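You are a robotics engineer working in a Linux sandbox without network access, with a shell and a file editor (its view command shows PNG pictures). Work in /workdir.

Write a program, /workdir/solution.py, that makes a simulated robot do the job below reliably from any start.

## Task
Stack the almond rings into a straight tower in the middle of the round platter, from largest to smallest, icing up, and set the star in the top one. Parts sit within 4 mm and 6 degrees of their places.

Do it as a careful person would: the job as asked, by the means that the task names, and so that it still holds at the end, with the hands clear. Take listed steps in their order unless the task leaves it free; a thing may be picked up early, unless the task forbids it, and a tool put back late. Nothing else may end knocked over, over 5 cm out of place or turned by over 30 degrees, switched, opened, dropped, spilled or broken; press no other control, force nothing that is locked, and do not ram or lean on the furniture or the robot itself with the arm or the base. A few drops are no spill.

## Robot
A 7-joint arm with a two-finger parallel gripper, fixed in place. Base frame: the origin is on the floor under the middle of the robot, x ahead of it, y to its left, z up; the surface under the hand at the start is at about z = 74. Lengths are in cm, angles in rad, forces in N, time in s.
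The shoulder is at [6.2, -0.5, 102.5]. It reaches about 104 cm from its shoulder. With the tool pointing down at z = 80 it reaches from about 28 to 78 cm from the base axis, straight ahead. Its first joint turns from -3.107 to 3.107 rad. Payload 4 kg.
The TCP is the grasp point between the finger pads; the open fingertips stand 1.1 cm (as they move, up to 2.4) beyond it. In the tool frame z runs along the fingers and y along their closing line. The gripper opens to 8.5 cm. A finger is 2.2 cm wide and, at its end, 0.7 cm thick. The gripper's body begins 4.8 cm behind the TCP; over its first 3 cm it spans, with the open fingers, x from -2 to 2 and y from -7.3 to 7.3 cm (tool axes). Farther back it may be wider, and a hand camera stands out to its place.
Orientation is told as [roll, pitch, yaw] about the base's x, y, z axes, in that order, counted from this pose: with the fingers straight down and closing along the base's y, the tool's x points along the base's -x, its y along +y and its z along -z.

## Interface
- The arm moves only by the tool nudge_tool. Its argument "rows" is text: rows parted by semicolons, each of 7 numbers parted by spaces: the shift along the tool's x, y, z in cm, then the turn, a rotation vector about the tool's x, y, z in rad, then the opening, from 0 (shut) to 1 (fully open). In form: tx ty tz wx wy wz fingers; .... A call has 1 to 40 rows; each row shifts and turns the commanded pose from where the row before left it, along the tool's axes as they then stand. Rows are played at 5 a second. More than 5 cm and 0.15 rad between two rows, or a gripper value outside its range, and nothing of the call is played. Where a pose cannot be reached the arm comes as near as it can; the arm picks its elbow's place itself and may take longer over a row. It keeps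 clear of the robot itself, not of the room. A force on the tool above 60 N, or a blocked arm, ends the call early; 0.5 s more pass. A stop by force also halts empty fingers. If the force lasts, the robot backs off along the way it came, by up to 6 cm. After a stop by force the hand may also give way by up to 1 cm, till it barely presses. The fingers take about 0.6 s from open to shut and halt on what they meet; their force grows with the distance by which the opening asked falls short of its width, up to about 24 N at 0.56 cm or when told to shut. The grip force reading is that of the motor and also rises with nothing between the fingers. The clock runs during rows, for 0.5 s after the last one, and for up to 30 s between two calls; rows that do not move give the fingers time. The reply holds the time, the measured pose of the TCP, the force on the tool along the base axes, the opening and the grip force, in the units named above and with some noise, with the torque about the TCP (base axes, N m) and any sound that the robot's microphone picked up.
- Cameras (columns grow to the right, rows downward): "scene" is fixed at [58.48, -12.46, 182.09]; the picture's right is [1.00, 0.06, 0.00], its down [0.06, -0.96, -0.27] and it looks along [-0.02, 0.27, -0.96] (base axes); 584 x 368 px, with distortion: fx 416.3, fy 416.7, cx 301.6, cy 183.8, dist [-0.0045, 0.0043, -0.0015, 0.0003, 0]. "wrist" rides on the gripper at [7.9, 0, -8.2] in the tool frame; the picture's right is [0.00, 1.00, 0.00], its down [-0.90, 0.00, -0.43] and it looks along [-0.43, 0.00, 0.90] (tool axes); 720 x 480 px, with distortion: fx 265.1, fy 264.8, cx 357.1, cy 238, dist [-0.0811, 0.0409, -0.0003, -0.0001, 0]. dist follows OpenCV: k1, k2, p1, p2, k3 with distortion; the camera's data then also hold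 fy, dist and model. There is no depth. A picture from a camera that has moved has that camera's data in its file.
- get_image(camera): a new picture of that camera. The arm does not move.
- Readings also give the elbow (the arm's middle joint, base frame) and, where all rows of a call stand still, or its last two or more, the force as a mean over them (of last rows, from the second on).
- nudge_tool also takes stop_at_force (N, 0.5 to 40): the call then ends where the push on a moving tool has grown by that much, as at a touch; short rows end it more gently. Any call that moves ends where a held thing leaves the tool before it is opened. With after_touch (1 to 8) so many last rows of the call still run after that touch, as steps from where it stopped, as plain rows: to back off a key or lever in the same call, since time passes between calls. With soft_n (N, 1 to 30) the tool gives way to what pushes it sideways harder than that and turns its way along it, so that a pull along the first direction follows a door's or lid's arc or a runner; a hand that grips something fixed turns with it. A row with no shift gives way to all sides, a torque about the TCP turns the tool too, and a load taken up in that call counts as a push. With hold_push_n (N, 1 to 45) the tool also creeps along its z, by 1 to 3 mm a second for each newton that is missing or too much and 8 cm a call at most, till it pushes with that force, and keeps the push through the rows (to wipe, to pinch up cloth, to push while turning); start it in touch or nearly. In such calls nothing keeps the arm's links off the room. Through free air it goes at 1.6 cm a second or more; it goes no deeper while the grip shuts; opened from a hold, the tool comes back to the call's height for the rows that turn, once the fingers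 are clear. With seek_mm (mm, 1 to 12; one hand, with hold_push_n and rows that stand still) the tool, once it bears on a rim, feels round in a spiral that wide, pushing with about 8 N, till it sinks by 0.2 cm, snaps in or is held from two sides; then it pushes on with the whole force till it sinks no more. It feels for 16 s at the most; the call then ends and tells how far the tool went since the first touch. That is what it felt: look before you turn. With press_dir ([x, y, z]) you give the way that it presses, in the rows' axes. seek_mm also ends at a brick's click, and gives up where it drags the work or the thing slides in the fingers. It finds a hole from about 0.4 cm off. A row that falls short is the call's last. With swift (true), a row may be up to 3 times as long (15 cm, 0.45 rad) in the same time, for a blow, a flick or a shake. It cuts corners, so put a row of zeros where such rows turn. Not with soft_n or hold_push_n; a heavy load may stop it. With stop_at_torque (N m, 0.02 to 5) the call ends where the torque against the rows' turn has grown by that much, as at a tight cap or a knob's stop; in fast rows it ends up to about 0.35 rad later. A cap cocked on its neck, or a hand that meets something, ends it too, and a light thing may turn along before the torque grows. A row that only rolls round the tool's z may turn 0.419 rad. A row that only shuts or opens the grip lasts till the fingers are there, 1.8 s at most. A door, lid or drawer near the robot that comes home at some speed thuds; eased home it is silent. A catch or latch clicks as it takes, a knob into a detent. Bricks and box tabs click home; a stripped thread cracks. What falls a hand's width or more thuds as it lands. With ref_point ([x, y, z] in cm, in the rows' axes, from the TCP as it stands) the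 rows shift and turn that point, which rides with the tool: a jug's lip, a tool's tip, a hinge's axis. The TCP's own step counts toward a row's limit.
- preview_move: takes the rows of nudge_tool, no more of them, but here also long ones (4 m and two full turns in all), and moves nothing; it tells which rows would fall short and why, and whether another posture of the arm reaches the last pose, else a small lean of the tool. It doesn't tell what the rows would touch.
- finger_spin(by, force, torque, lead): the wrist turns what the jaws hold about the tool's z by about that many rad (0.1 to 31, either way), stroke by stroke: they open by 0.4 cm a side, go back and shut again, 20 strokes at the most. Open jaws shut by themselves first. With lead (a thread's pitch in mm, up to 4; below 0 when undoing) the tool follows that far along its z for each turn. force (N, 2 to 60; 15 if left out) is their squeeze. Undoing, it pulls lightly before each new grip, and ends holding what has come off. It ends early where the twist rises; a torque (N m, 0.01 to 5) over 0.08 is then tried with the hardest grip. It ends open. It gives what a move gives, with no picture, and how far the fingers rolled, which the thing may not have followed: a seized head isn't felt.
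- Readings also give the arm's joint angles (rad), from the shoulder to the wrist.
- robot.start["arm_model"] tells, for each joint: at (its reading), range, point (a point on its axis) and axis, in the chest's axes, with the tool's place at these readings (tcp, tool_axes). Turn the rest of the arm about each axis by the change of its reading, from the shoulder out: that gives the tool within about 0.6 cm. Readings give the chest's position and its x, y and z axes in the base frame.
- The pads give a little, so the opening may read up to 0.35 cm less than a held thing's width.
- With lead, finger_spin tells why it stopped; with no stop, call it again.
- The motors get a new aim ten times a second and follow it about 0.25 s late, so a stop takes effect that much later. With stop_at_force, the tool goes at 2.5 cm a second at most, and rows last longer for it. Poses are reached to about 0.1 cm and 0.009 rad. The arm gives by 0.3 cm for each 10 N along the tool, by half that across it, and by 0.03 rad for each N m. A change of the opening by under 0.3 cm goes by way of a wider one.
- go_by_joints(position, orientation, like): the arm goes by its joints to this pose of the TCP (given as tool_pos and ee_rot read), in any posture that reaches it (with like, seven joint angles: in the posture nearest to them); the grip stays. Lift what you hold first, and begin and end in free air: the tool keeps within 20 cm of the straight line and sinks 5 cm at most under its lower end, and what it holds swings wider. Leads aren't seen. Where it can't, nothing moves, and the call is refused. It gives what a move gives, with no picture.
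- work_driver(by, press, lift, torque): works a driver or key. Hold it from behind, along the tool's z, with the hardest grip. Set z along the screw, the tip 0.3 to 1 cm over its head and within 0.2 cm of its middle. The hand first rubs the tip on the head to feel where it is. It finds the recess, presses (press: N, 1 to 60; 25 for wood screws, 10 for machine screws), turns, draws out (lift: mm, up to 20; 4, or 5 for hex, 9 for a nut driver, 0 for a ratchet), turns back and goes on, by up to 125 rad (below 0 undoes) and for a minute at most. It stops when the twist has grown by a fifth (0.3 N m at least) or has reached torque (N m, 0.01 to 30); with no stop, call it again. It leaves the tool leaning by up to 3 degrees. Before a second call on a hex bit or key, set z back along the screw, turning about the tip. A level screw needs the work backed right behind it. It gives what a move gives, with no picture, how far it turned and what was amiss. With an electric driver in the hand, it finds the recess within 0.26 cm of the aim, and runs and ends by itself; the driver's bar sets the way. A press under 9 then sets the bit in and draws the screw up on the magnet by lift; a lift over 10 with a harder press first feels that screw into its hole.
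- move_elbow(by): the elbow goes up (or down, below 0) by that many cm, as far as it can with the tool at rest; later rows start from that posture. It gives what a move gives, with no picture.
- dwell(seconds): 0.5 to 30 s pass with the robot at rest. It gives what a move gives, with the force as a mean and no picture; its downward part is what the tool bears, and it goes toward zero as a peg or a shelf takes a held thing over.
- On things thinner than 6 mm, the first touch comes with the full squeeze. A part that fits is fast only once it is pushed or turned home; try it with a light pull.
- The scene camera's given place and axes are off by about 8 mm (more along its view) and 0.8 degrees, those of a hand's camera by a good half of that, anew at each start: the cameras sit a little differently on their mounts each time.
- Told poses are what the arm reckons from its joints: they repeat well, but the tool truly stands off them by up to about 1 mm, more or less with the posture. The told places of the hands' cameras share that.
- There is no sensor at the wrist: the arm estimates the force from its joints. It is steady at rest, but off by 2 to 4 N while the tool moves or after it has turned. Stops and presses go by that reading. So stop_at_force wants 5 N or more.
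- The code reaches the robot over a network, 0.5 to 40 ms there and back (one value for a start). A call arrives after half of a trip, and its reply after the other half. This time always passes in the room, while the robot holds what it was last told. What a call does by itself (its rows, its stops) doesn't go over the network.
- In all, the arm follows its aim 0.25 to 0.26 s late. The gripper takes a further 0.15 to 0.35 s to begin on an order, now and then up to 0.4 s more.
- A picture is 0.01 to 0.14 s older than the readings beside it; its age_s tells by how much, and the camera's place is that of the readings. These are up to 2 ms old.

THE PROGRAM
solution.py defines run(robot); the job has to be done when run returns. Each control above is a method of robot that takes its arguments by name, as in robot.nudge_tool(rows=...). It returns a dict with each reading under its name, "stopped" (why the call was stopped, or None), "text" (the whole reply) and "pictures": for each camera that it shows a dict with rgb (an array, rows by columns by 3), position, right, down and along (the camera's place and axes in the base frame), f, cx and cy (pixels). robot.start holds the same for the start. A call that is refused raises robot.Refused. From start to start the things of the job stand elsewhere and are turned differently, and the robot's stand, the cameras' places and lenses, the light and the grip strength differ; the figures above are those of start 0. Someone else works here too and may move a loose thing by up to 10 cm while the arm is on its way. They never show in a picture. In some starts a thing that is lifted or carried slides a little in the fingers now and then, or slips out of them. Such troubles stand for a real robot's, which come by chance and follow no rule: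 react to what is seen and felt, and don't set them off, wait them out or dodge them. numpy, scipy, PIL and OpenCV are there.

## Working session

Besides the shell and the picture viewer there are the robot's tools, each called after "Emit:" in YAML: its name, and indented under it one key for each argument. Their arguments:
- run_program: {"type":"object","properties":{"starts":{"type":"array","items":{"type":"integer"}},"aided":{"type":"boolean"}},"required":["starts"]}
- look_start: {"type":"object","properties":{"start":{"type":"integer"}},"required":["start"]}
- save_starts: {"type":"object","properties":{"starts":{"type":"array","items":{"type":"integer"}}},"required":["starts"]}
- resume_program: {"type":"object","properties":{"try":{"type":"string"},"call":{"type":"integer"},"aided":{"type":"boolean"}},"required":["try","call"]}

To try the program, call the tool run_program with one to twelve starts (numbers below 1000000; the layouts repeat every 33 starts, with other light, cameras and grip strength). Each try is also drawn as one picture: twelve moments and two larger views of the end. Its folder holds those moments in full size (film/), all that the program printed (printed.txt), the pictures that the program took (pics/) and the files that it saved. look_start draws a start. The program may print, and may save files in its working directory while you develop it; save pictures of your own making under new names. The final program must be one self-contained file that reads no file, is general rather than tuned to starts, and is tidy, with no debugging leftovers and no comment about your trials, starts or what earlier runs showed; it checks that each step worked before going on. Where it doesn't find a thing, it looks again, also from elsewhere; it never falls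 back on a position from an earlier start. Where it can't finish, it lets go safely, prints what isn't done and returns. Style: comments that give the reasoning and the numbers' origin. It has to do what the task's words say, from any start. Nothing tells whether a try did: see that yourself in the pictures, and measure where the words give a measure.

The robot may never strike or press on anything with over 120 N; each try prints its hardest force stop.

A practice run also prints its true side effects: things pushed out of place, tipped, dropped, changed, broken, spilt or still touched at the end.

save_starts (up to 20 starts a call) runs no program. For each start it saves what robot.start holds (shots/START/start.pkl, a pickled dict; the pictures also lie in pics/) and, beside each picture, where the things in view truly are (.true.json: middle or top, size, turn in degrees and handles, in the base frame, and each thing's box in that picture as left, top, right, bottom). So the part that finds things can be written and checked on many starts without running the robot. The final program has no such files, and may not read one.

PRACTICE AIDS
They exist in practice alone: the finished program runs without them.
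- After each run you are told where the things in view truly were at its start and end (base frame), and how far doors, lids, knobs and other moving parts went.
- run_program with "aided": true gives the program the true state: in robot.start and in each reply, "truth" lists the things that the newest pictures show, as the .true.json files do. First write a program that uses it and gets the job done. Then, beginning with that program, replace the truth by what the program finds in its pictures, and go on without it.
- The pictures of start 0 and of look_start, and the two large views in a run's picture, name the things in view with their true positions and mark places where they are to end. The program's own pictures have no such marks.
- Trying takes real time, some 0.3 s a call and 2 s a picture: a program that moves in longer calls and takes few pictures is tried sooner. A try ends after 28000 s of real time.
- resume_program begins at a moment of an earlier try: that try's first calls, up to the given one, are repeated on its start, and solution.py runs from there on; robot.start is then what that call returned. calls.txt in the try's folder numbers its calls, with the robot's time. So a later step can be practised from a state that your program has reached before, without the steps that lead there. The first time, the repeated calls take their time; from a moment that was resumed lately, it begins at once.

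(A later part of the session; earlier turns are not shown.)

Emit:
run_program:
  starts: [3]
  aided: true

```text
start 3: the program ran to its end; ended at 47 s after 45 calls; force stops 0; side effects: none; picture: runs/005_start3/film.png
truly, at the start (base frame, cm): cake platter middle [57.6, 33.2, 75.6], turned -44.0 degrees; almond ring middle [23.7, 49.2, 75.6], turned -44.0 degrees; almond ring middle [63.4, 10.4, 75.6], turned -7.0 degrees; almond ring middle [86.5, 11.1, 75.6], turned 30.0 degrees; almond ring middle [46.7, 49.3, 75.6], turned 67.0 degrees; almond ring middle [76.7, -2.2, 75.6], turned -149.0 degrees; almond ring middle [35.9, 61.1, 75.6], turned 141.0 degrees; almond ring middle [74.5, 23.3, 75.6], turned 178.0 degrees; almond ring middle [34.9, 37.0, 75.6], turned -145.0 degrees; almond ring middle [43.9, 22.8, 75.6], turned 23.0 degrees; almond ring middle [23.7, 49.2, 75.6], turned -71.0 degrees; almond ring middle [63.4, 10.4, 75.6], turned -34.0 degrees; almond ring middle [86.5, 11.1, 75.6], turned 3.0 degrees; almond ring middle [46.7, 49.3, 75.6], turned 40.0 degrees; star topper middle [51.2, 17.9, 77.6], turned -44.0 degrees; grey work board middle [54.5, 30.0, 74.5], turned -44.0 degrees
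truly, at the end (base frame, cm): cake platter middle [57.6, 33.2, 75.6], turned -44.0 degrees; almond ring middle [57.3, 33.1, 76.8], turned -78.0 degrees; almond ring middle [63.4, 10.4, 75.6], turned -7.0 degrees; almond ring middle [86.5, 11.1, 75.6], turned 30.0 degrees; almond ring middle [46.7, 49.3, 75.6], turned 67.0 degrees; almond ring middle [76.7, -2.2, 75.6], turned -149.0 degrees; almond ring middle [35.9, 61.1, 75.6], turned 141.0 degrees; almond ring middle [74.5, 23.3, 75.6], turned 178.0 degrees; almond ring middle [34.9, 37.0, 75.6], turned -145.0 degrees; almond ring middle [43.9, 22.8, 75.6], turned 23.0 degrees; almond ring middle [23.7, 49.2, 75.6], turned -71.0 degrees; almond ring middle [63.4, 10.4, 75.6], turned -34.0 degrees; almond ring middle [86.5, 11.1, 75.6], turned 3.0 degrees; almond ring middle [46.7, 49.3, 75.6], turned 40.0 degrees; star topper middle [51.2, 17.9, 77.6], turned -44.0 degrees; grey work board middle [54.5, 30.0, 74.5], turned -44.0 degrees
0.32  1.11  0.2 ]
 1 t 27.1 z 82.2 err [-0.01 -0.04  0.  ] [ 0.001 -0.001  0.   ] None [-0.2, 1.9, -0.8] 8.48 0.0 [ 0.74  0.93  0.36  1.15 -0.32  1.11  0.21]
 1 t 27.8 z 79.53 err [0.03 0.01 0.13] [ 0.002 -0.003 -0.   ] None [-1.6, 1.2, 1.5] 8.48 0.2 [ 0.73  0.97  0.35  1.17 -0.33  1.05  0.21]
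touch 13 t 31.0 z 77.24 err [-0.01 -0.06  0.24] [-0.002 -0.001 -0.   ] None [0.0, 0.2, 3.8] 8.52 1.0 [ 0.73  1.    0.34  1.18 -0.33  1.01  0.21]
time: 31.0|tool_pos: [57.59, 33.14, 77.24]|ee_rot: [0.0, 0.002, -2.569]|contact_force: [0.0, 0.2, 3.8]|wrist_torque: [-0.23, 0.2, -0.03]|gripper_width: 8.52|grasp_force: 1.0|joint angles: [0.728, 1.00
zero 1 t 31.7 z 77.24 err [-0.01 -0.06  0.24] [-0.003  0.001 -0.   ] None [0.1, 0.1, 3.8] 8.52 0.8 [ 0.73  1.    0.34  1.18 -0.33  1.01  0.21]
 1 t 32.6 z 81.15 err [-0.02 -0.03  0.15] [ 0.    -0.     0.002] None [1.2, 1.5, -1.1] 8.48 0.1 [ 0.73  0.95  0.34  1.16 -0.31  1.08  0.2 ]
 2 t 33.5 z 86.07 err [ 0.   -0.01  0.07] [0. 0. 0.] None [1.7, -1.1, -0.3] 8.48 0.0 [ 0.74  0.89  0.38  1.1  -0.31  1.19  0.19]
 8 t 35.7 z 87.7 err [-0.06 -0.06  0.1 ] [-0.003 -0.001  0.003] None [0.7, -0.9, 0.8] 3.0 0.0 [ 1.23  0.67  0.21  1.47 -0.15  1.02  0.25]
[([23.7, 49.2, 75.6], 0)]
 2 t 36.7 z 79.63 err [0.04 0.01 0.03] [-0.003  0.003  0.002] None [2.1, -0.1, 1.9] 3.0 0.0 [ 1.22  0.79  0.2   1.54 -0.2   0.83  0.29]
 3 t 37.8 z 77.66 err [-0.   -0.05  0.06] [-0.001  0.003  0.002] None [0.3, -0.1, 2.5] 3.0 0.0 [ 1.21  0.82  0.19  1.55 -0.2   0.78  0.29]
[([23.7, 49.2, 75.6], 0)]
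shut 1 t 39.0 z 77.64 err [-0.01 -0.05  0.04] [-0.001  0.003  0.   ] None [-0.1, -0.9, 2.1] 1.36 23.6 [ 1.21  0.82  0.19  1.56 -0.2   0.78  0.29]
[([23.6, 48.9, 75.6], 0)]
lift 3 t 40.2 z 82.69 err [ 0.07 -0.03  0.09] [-0.002  0.001  0.002] None [0.8, -0.9, -1.7] 1.36 23.5 [ 1.22  0.74  0.2   1.52 -0.18  0.9   0.27]
[([23.6, 48.9, 80.7], 0)]
 10 t 42.9 z 82.63 err [-0.03 -0.04  0.03] [-0.003  0.005  0.001] None [1.7, -1.5, -0.3] 1.36 24.2 [ 0.62  0.94  0.36  1.12 -0.32  1.14  0.3 ]
[([57.3, 33.0, 80.6], 0)]
 4 t 44.3 z 78.87 err [ 0.03 -0.07  0.02] [-0.004  0.002  0.003] None [1.6, -0.9, 0.6] 1.36 23.6 [ 0.62  0.99  0.34  1.14 -0.32  1.06  0.31]
[([57.4, 33.0, 76.8], 0)]
 1 t 45.8 z 78.9 err [ 0.01 -0.04  0.05] [-0.004  0.002  0.003] None [1.0, 0.4, 0.2] 2.6 0.0 [ 0.62  0.99  0.34  1.14 -0.32  1.06  0.31]
 3 t 47.1 z 88.92 err [-0.01  0.01  0.07] [-0.004  0.002  0.003] None [1.5, 0.4, -0.2] 2.6 0.0 [ 0.62  0.87  0.35  1.04 -0.28  1.27  0.27]
[([57.3, 33.1, 76.8], 0)]
```

```bash
cd /workdir; grep -v '^time' runs/005_start3/printed.txt | head -28 | cut -c1-170; cat > mont.py <<'E'
import cv2,glob,sys,numpy as np
def mont(ims,out,cols=2,s=1):
    ims=[cv2.resize(i,None,fx=s,fy=s,interpolation=cv2.INTER_AREA if s<1 else cv2.INTER_CUBIC) for i in ims]
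    while len(ims)%cols: ims.append(ims[0]*0)
    cv2.imwrite(out,np.vstack([np.hstack(ims[i:i+cols]) for i in range(0,len(ims),cols)]))
if __name__=='__main__':
    f=sorted(glob.glob(sys.argv[1]+'/pics/*wrist.png'))
    idx=eval(sys.argv[2]); f=[f[i] for i in idx]; print([x.split('/')[-1] for x in f])
    mont([cv2.imread(x) for x in f],'pics/a.png',int(sys.argv[3]) if len(sys.argv)>3 else 2,float(sys.argv[4]) if len(sys.argv)>4 else 1)
E
python3 mont.py runs/005_start3 [1,2,3,5,7,8]
```

```text
 8 t 2.2 z 100.61 err [0.08 0.03 0.01] [ 0.     0.    -0.002] None [0.3, 3.5, -2.4] 8.52 0.0 [ 0.62  0.79  0.13  0.79 -0.09  1.56  1.59]
 12 t 5.1 z 100.62 err [-0.06 -0.01  0.02] [0.001 0.003 0.002] None [0.9, 4.4, -4.1] 8.52 0.1 [ 0.72  0.8   0.43  0.81 -0.3   1.58  0.15]
zero 1 t 5.9 z 100.58 err [ 0.03  0.05 -0.02] [0.001 0.003 0.004] None [1.0, 4.4, -3.3] 8.52 0.2 [ 0.72  0.8   0.42  0.8  -0.3   1.58  0.16]
zero 1 t 6.7 z 100.61 err [0.03 0.05 0.01] [0.002 0.001 0.004] None [0.7, 4.6, -3.3] 8.52 0.1 [ 0.72  0.8   0.42  0.8  -0.3   1.58  0.16]
small 1 t 7.4 z 100.6 err [-0.02  0.05  0.  ] [0.002 0.001 0.004] None [0.8, 4.4, -2.9] 8.52 0.1 [ 0.72  0.8   0.42  0.8  -0.3   1.58  0.16]
small 1 t 8.2 z 100.6 err [-0.07  0.05  0.  ] [0.002 0.001 0.004] None [0.6, 4.4, -3.2] 8.52 0.0 [ 0.72  0.8   0.42  0.8  -0.3   1.58  0.16]
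small 1 t 8.9 z 100.6 err [0.04 0.   0.  ] [0.002 0.001 0.004] None [0.9, 4.2, -4.0] 8.52 0.0 [ 0.72  0.81  0.42  0.8  -0.3   1.58  0.16]
 6 t 11.1 z 80.97 err [ 0.03  0.04 -0.03] [0.002 0.001 0.002] None [-1.1, 4.7, -4.5] 0.0 19.6 [ 0.9   0.78  0.38  1.54 -0.34  0.88  0.18]
 1 t 11.9 z 78.18 err [-0.01  0.05 -0.02] [0.002 0.001 0.004] None [-1.0, 5.4, -3.0] 0.0 19.9 [ 0.88  0.83  0.35  1.56 -0.36  0.82  0.19]
touch 13 t 13.9 z 77.36 err [-0.05 -0.01  1.56] [0.002 0.001 0.002] stopped in row 8: the force on the tool changed by as much as was asked; the commanded pose now lies o
zero 1 t 14.7 z 77.36 err [0.02 0.02 0.  ] [0. 0. 0.] None [2.4, 0.6, -0.2] 0.0 19.0 [ 0.88  0.84  0.35  1.57 -0.36  0.8   0.19]
 1 t 15.4 z 81.35 err [ 0.07  0.04 -0.01] [ 0.001 -0.002  0.   ] None [1.7, -1.5, -1.3] 0.0 19.4 [ 0.89  0.78  0.36  1.54 -0.33  0.88  0.16]
 1 t 16.7 z 80.99 err [ 0.06  0.06 -0.01] [ 0.001 -0.002  0.002] None [0.6, -0.9, 0.1] 2.6 0.0 [ 0.89  0.78  0.36  1.54 -0.33  0.88  0.17]
 1 t 17.4 z 78.54 err [-0.04 -0.05  0.34] [-0.001 -0.003 -0.001] None [-2.6, -5.0, 7.7] 2.64 0.2 [ 0.88  0.82  0.35  1.56 -0.35  0.82  0.18]
touch 13 t 18.5 z 78.55 err [-0.02 -0.02  2.75] [-0.002 -0.001 -0.001] stopped in row 3: the force on the tool changed by as much as was asked; the commanded pose now lie
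zero 1 t 19.2 z 78.55 err [0.08 0.03 0.  ] [0.002 0.001 0.   ] None [-0.6, 0.4, 0.6] 2.6 0.1 [ 0.88  0.82  0.34  1.56 -0.34  0.82  0.17]
 1 t 20.0 z 82.53 err [ 0.07  0.01 -0.02] [ 0.004 -0.002  0.   ] None [0.9, 2.2, -0.9] 2.6 0.1 [ 0.89  0.76  0.36  1.53 -0.31  0.91  0.15]
 3 t 21.1 z 82.04 err [ 0.12  0.04 -0.16] [0.001 0.003 0.002] None [-0.9, 2.0, -0.9] 6.0 0.1 [ 0.72  0.94  0.34  1.14 -0.31  1.11  0.2 ]
 1 t 21.9 z 79.37 err [ 0.18  0.12 -0.03] [ 0.003 -0.001  0.   ] None [1.4, 0.8, -1.7] 6.0 0.0 [ 0.74  0.98  0.36  1.16 -0.34  1.06  0.22]
touch 13 t 24.2 z 78.08 err [0.12 0.1  1.08] [ 0.003 -0.001  0.   ] stopped in row 9: the force on the tool changed by as much as was asked; the commanded pose now lies o
zero 1 t 24.9 z 78.08 err [0. 0. 0.] [ 0.001 -0.001  0.   ] None [-0.7, 0.6, 4.7] 6.0 0.0 [ 0.73  0.99  0.35  1.17 -0.35  1.03  0.22]
 1 t 25.8 z 82.1 err [ 0.02 -0.01  0.02] [ 0.001 -0.001  0.002] None [-0.9, 1.5, 1.0] 6.0 0.0 [ 0.74  0.94  0.36  1.14 -0.32  1.11  0.2 ]
 1 t 27.1 z 82.2 err [-0.01 -0.04  0.  ] [ 0.001 -0.001  0.   ] None [-0.2, 1.9, -0.8] 8.48 0.0 [ 0.74  0.93  0.36  1.15 -0.32  1.11  0.21]
 1 t 27.8 z 79.53 err [0.03 0.01 0.13] [ 0.002 -0.003 -0.   ] None [-1.6, 1.2, 1.5] 8.48 0.2 [ 0.73  0.97  0.35  1.17 -0.33  1.05  0.21]
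touch 13 t 31.0 z 77.24 err [-0.01 -0.06  0.24] [-0.002 -0.001 -0.   ] None [0.0, 0.2, 3.8] 8.52 1.0 [ 0.73  1.    0.34  1.18 -0.33  1.01  0.21]
zero 1 t 31.7 z 77.24 err [-0.01 -0.06  0.24] [-0.003  0.001 -0.   ] None [0.1, 0.1, 3.8] 8.52 0.8 [ 0.73  1.    0.34  1.18 -0.33  1.01  0.21]
 1 t 32.6 z 81.15 err [-0.02 -0.03  0.15] [ 0.    -0.     0.002] None [1.2, 1.5, -1.1] 8.48 0.1 [ 0.73  0.95  0.34  1.16 -0.31  1.08  0.2 ]
 2 t 33.5 z 86.07 err [ 0.   -0.01  0.07] [0. 0. 0.] None [1.7, -1.1, -0.3] 8.48 0.0 [ 0.74  0.89  0.38  1.1  -0.31  1.19  0.19]
['004_wrist.png', '037_wrist.png', '041_wrist.png', '045_wrist.png', '050_wrist.png', '053_wrist.png']
```

View /workdir/pics/a.png

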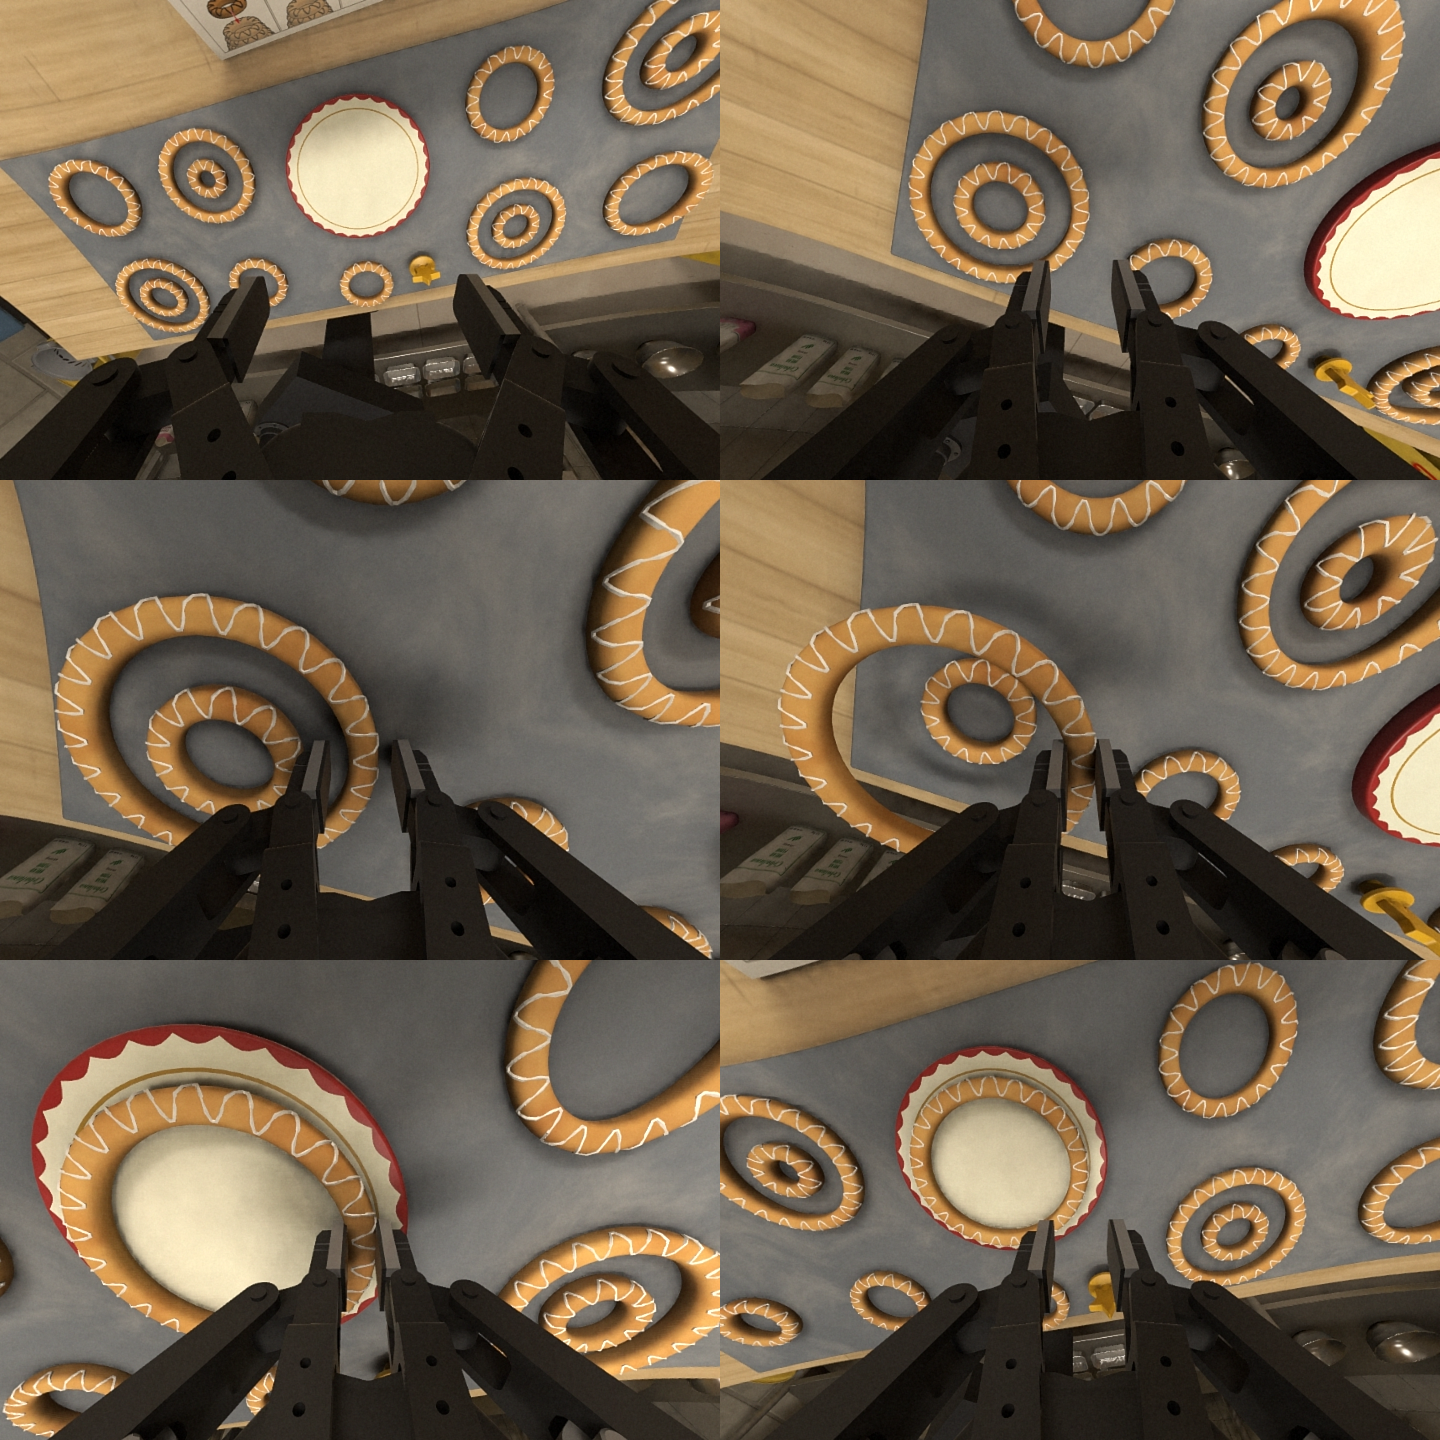

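```bash
mkdir -p /workdir/dev; cd /workdir; cat > dev/m0.py <<'E'
import cv2,json,numpy as np,sys
from scipy.spatial.transform import Rotation as Ro
from scipy.optimize import least_squares
from scipy.ndimage import map_coordinates as mc
class V:
    def __init__(s,path):
        d=json.load(open(path+'.json')); s.d=d
        s.rgb=cv2.imread(path+'.png')[...,::-1].astype(np.float32)
        s.p=np.array(d['position']); s.R=np.array([d['right'],d['down'],d['along']]).T
    def proj(s,P):
        c=(P-s.p)@s.R; x=c[...,0]/c[...,2]; y=c[...,1]/c[...,2]; k1,k2,p1,p2,k3=s.d['dist']; r2=x*x+y*y
        g=1+k1*r2+k2*r2*r2
        return np.stack([s.d['f']*(x*g+2*p1*x*y+p2*(r2+2*x*x))+s.d['cx'],s.d['fy']*(y*g+p1*(r2+2*y*y)+2*p2*x*y)+s.d['cy']],-1)
def samp(im,uv): return mc(im,[uv[...,1],uv[...,0]],order=1,mode='nearest')
def sec(t,a,b,n):
    c,s=np.cos(t),np.sin(t); r=(np.abs(c/a)**n+np.abs(s/b)**n)**(-1/n); return r*c,r*s
def sil(v,c,Rm,Rc,a,b,n,th):
    C=(v.p-c)@Rm; Cr=C[0]*np.cos(th)+C[1]*np.sin(th)
    t=np.linspace(0,2*np.pi,720); r,z=sec(t,a,b,n)
    ang=np.arctan2(Rc+r[None]-Cr[:,None],C[2]-z[None]); out=[]
    for i in (ang.argmax(1),ang.argmin(1)):
        out.append(np.stack([(Rc+r[i])*np.cos(th),(Rc+r[i])*np.sin(th),z[i]],-1)@Rm.T+c)
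    return out
if __name__=='__main__':
    v=V('runs/004_start3/pics/017_wrist'); v2=V('runs/005_start3/pics/041_wrist'); v3=V('runs/005_start3/pics/037_wrist')
    rows=[]
    for vv,c in ((v,[63.4,10.4,75.6]),(v2,[23.6,48.9,75.6]),(v3,[46.7,49.3,75.6])):
        g=np.linspace(-8,8,640); X,Y=np.meshgrid(g,g)
        uv=vv.proj(np.stack([X+c[0],c[1]-Y,X*0+75.9],-1)).astype(np.float32)
        rows.append(cv2.remap(vv.rgb[...,::-1],uv[...,0],uv[...,1],cv2.INTER_CUBIC))
    cv2.imwrite('pics/a.png',np.hstack(rows))
    cv2.imwrite('pics/b.png',cv2.resize(v2.rgb[100:300,40:400,::-1],None,fx=4.5,fy=4.5,interpolation=cv2.INTER_CUBIC))
E
python3 dev/m0.py
```

```text
[ WARN:0@1.864] global loadsave.cpp:1063 imwrite_ Unsupported depth image for selected encoder is fallbacked to CV_8U.
```

View /workdir/pics/a.png

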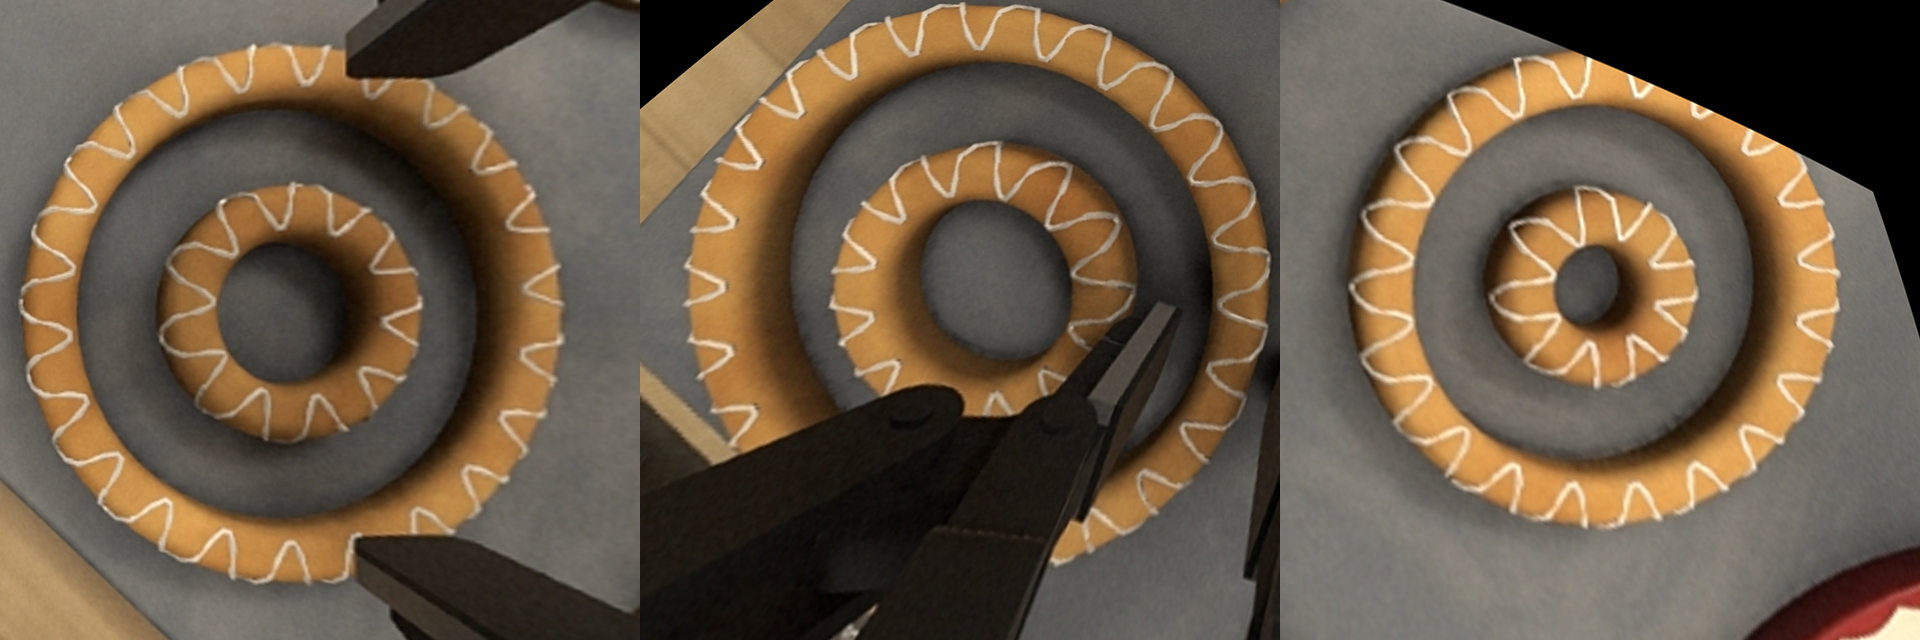

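View /workdir/pics/b.png

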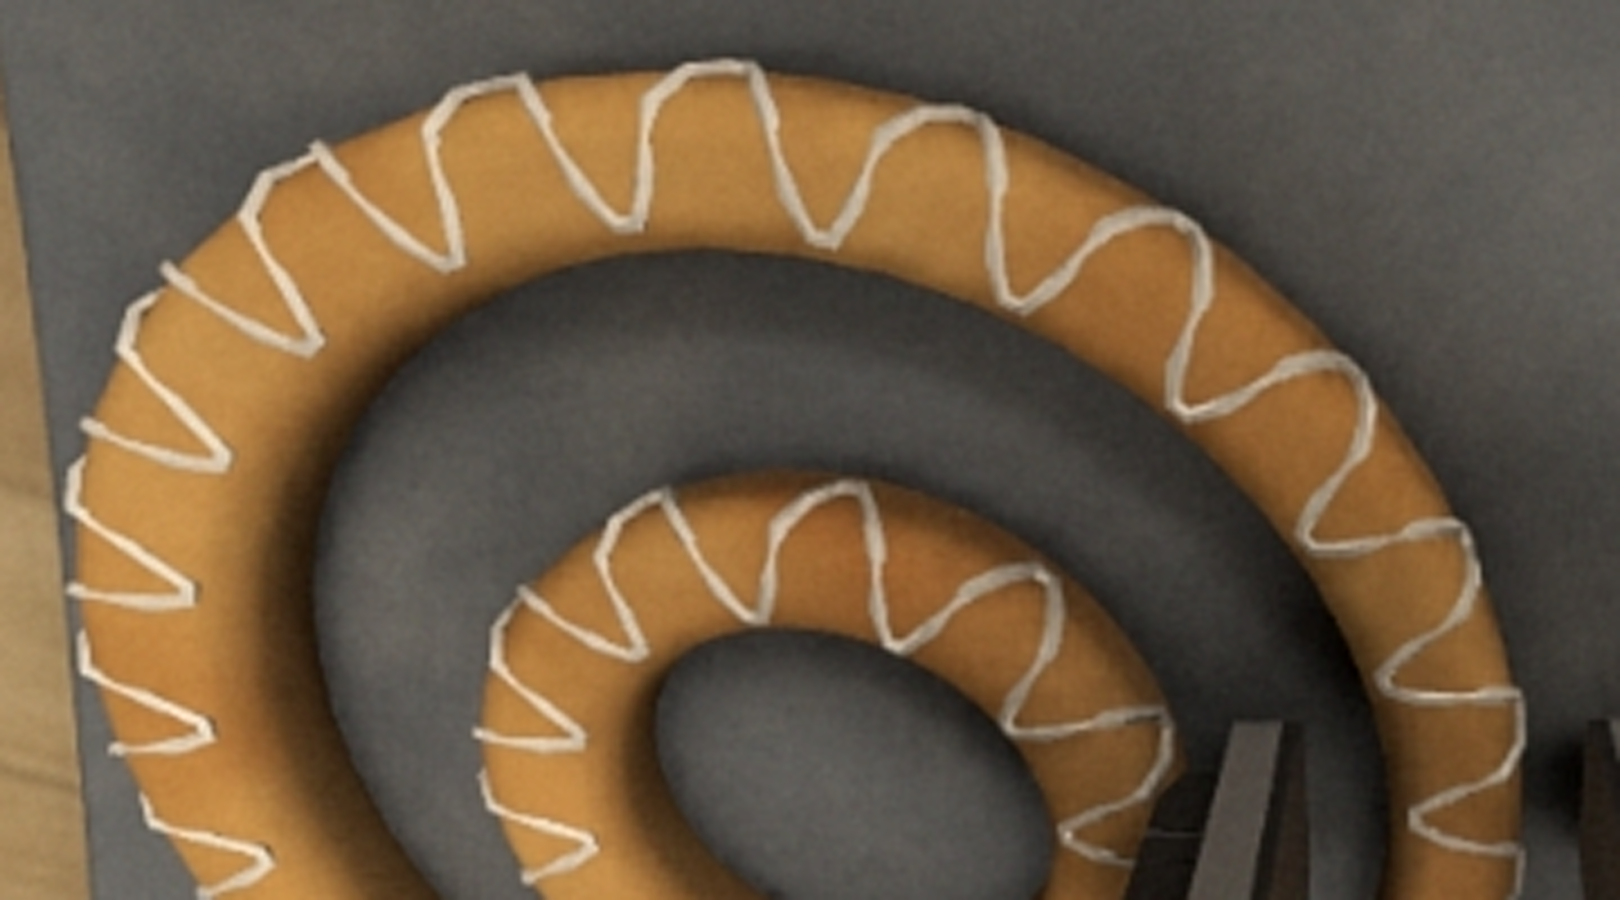

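```bash
cd /workdir; cat > dev/aided.py <<'E'
import numpy as np, time, pickle
from scipy.spatial.transform import Rotation as Rot
UP=np.array([0,0,1.]); DOWN_AXES=np.diag([-1.,1,-1])
def wrap(a): return (a+np.pi)%(2*np.pi)-np.pi
def axes(h,lean=0.):
    x=np.array([np.cos(h),np.sin(h),0]); z=-UP*np.cos(lean)+x*np.sin(lean); x=x*np.cos(lean)+UP*np.sin(lean)
    return np.stack([x,np.cross(z,x),z],1)
def tip(w): return 1.1+np.sqrt(5.7**2-(w/2-0.6)**2)-4.39
SH=np.array([6.,0,102.5])
def az(p): return np.arctan2(p[1]-SH[1],p[0]-SH[0])
def span(p,R): return np.linalg.norm(p-31*R[:,2]-SH)
class Arm:
    def __init__(s,robot): s.rb=robot; s.g=8.5; s.read(robot.start); s.p,s.R=s.mp,s.mR
    def read(s,r):
        s.r=r; s.mp=np.array(r['tool_pos'],float); s.mR=Rot.from_euler('xyz',r['ee_rot']).as_matrix()@DOWN_AXES
    def play(s,poses,tag='',**kw):
        for k in range(0,len(poses),40):
            rows=[]
            for p,R in poses[k:k+40]:
                rows.append(' '.join('%.5f'%v for v in [*(s.R.T@(p-s.p)),*Rot.from_matrix(s.R.T@R).as_rotvec(),s.g/8.5])); s.p,s.R=p,R
            s.read(s.rb.nudge_tool(rows=';'.join(rows),**kw))
            print(' ',tag,len(rows),'t',s.r['time'],'z',s.mp[2],'err',(s.mp-s.p).round(2),s.r['stopped'] or '',s.r['contact_force'],s.r['gripper_width'],np.round(s.r['joint angles'],2))
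            if s.r['stopped']: s.p,s.R=s.mp,s.mR; return False
        return True
    def line(s,p,step=4.,**kw):
        n=int(max(1,np.ceil(np.linalg.norm(p-s.p)/step)))
        return s.play([(s.p+(p-s.p)*(i+1)/n,s.R) for i in range(n)],**kw)
    def travel(s,p,R,zsafe,**kw):
        h0=np.arctan2(s.R[0,1],-s.R[1,1]); h1=np.arctan2(R[0,1],-R[1,1])
        d=wrap(h1-az(p))-wrap(h0-az(s.p)-0.0)+wrap(az(p)-az(s.p))
        rest=Rot.from_matrix(s.R.T@Rot.from_euler('z',-d).as_matrix()@R).as_rotvec()
        poses=[]; p0=s.p; a=p0.copy(); b=p.copy(); a[2]=b[2]=max(zsafe,min(p0[2],p[2])); a[2]=max(a[2],p0[2]); b[2]=max(b[2],p[2])
        n=int(np.ceil((a[2]-p0[2])/4)); poses+=[(p0+(a-p0)*(i+1)/n,s.R) for i in range(n)]
        n=int(max(1,np.ceil(np.linalg.norm(b-a)/4.),np.ceil((abs(d)+np.linalg.norm(rest))/0.14)))
        poses+=[(a+(b-a)*t,Rot.from_euler('z',d*t).as_matrix()@s.R@Rot.from_rotvec(rest*t).as_matrix()) for t in np.arange(1,n+1)/n]
        n=int(np.ceil((b[2]-p[2])/4)); poses+=[(b+(p-b)*(i+1)/n,R) for i in range(n)]
        return s.play(poses,**kw)
    def grip(s,w): s.g=w; s.play([(s.p,s.R)],tag='grip')
def run(robot):
    a=Arm(robot); log=[]; T={}
    def upd(r):
        for t in r['truth']: T[t['size'][0]]=t
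    def pic(tag,d=None):
        r=robot.get_image(camera='wrist'); upd(r)
        log.append(dict(tag=tag,d=d,p=a.mp,R=a.mR,w=a.r['gripper_width'],truth=r['truth'],pic=r['pictures']['wrist']))
        if d: print(tag,d,T[d]['centre'],T[d]['tilt'],T[d]['yaw'])
    upd(robot.start); C=lambda d: np.array(T[d]['centre'],float)
    pl=C(18.); u=np.array([np.cos(az(pl)),np.sin(az(pl)),0])
    for dh,off,z,lean in ((1.2,-8,26,0),(0,-10,30,.3),(-1.2,-8,22,0)):
        a.travel(pl+u*off+UP*z,axes(az(pl)+dh,lean),100,tag='survey'); pic('survey')
    top=76.2
    for d in [round(14.6-.8*i,1) for i in range(13)]+[3.8]:
      for attempt in range(3):
        star=d==3.8; w=1.0 if star else 1.5 if d>8 else d; wo=3.5 if star else 3.0 if d>8 else min(8.5,d+1.4)
        def plan():
            c=C(d); best=None
            hs=[np.radians(T[d]['yaw'])+k*np.pi for k in (0,1)] if star else az(c)+np.arange(-1.6,1.61,.2)
            for h in hs:
              for lean in np.arange(-.3,.6,.05):
                for side in ((1,-1) if d>8 else (0,)):
                    R=axes(h,lean); x0=axes(h)[:,0]
                    if star: p=c-UP*0.1-R[:,2]*tip(w)
                    else:
                        rise=1.1*abs(np.sin(lean)); tipc=c+UP*(-.6+.2+rise)+side*R[:,1]*(d/2-.75)
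                        cover=min(2.2,0.45/max(1e-3,np.tan(abs(lean))))
                        p=tipc+x0*np.sign(lean)*(1.1-cover/2)-R[:,2]*tip(w)
                    if not 26<span(p,R)<71 or span(p+UP*5,R)>71.5: continue
                    cost=abs(lean)*5+abs(wrap(h-az(c)))*.3+.01*np.linalg.norm(p-pl)
                    if best is None or cost<best[0]: best=(cost,p,R,h,lean,side)
            return best[1:]
        p,R,h,lean,side=plan(); print('=====',d,'h',round(wrap(h-az(p)),2),'lean',round(lean,2),side,'span',span(p,R).round(1))
        zs=max(top,80.3)+2+2.4
        a.g=wo; a.travel(p+UP*(6 if star else 4),R,zs,tag='to'); c0=C(d); pic('pre',d)
        if np.linalg.norm(C(d)-c0)>.3: print('MOVED'); continue
        a.line(p+UP*1.5); a.line(p,step=.5,stop_at_force=10,tag='down'); a.grip(0); pic('shut',d)
        a.line(p+UP*4,step=2,tag='lift'); pic('lift',d)
        if a.r['gripper_width']<.5 or C(d)[2]<c0[2]+2: print('MISSED'); continue
        pl=C(18.); goal=np.r_[pl[:2],top+(2.65-1.2 if star else .6)]
        h2=az(pl)+(np.pi/2*np.sign(wrap(h-az(p))) if star else np.clip(wrap(h-az(p)),-.5,.5)); R2=axes(h2,lean)
        inh=a.mR.T@(C(d)-a.mp); print('in hand',inh.round(2))
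        a.travel(goal-R2@inh+UP*3,R2,zs,tag='carry'); pic('over',d)
        if a.r['gripper_width']<.5: print('LOST'); continue
        inh=a.mR.T@(C(d)-a.mp); print('in hand',inh.round(2)); pl=C(18.); goal[:2]=pl[:2]
        a.line(goal-a.mR@inh+UP*.05,step=.5,stop_at_force=10,tag='set'); pic('set',d)
        a.grip(wo-.4 if d>8 else wo); a.line(a.p+UP*7,step=2.5); pic('after',d); print('error',(C(d)-goal).round(2))
        top+=1.2; break
    print([(d,t['centre'],t['tilt']) for d,t in T.items()])
    pickle.dump(log,open('log.pkl','wb'))
E
cp dev/aided.py solution.py
```

```text
(no output)
```

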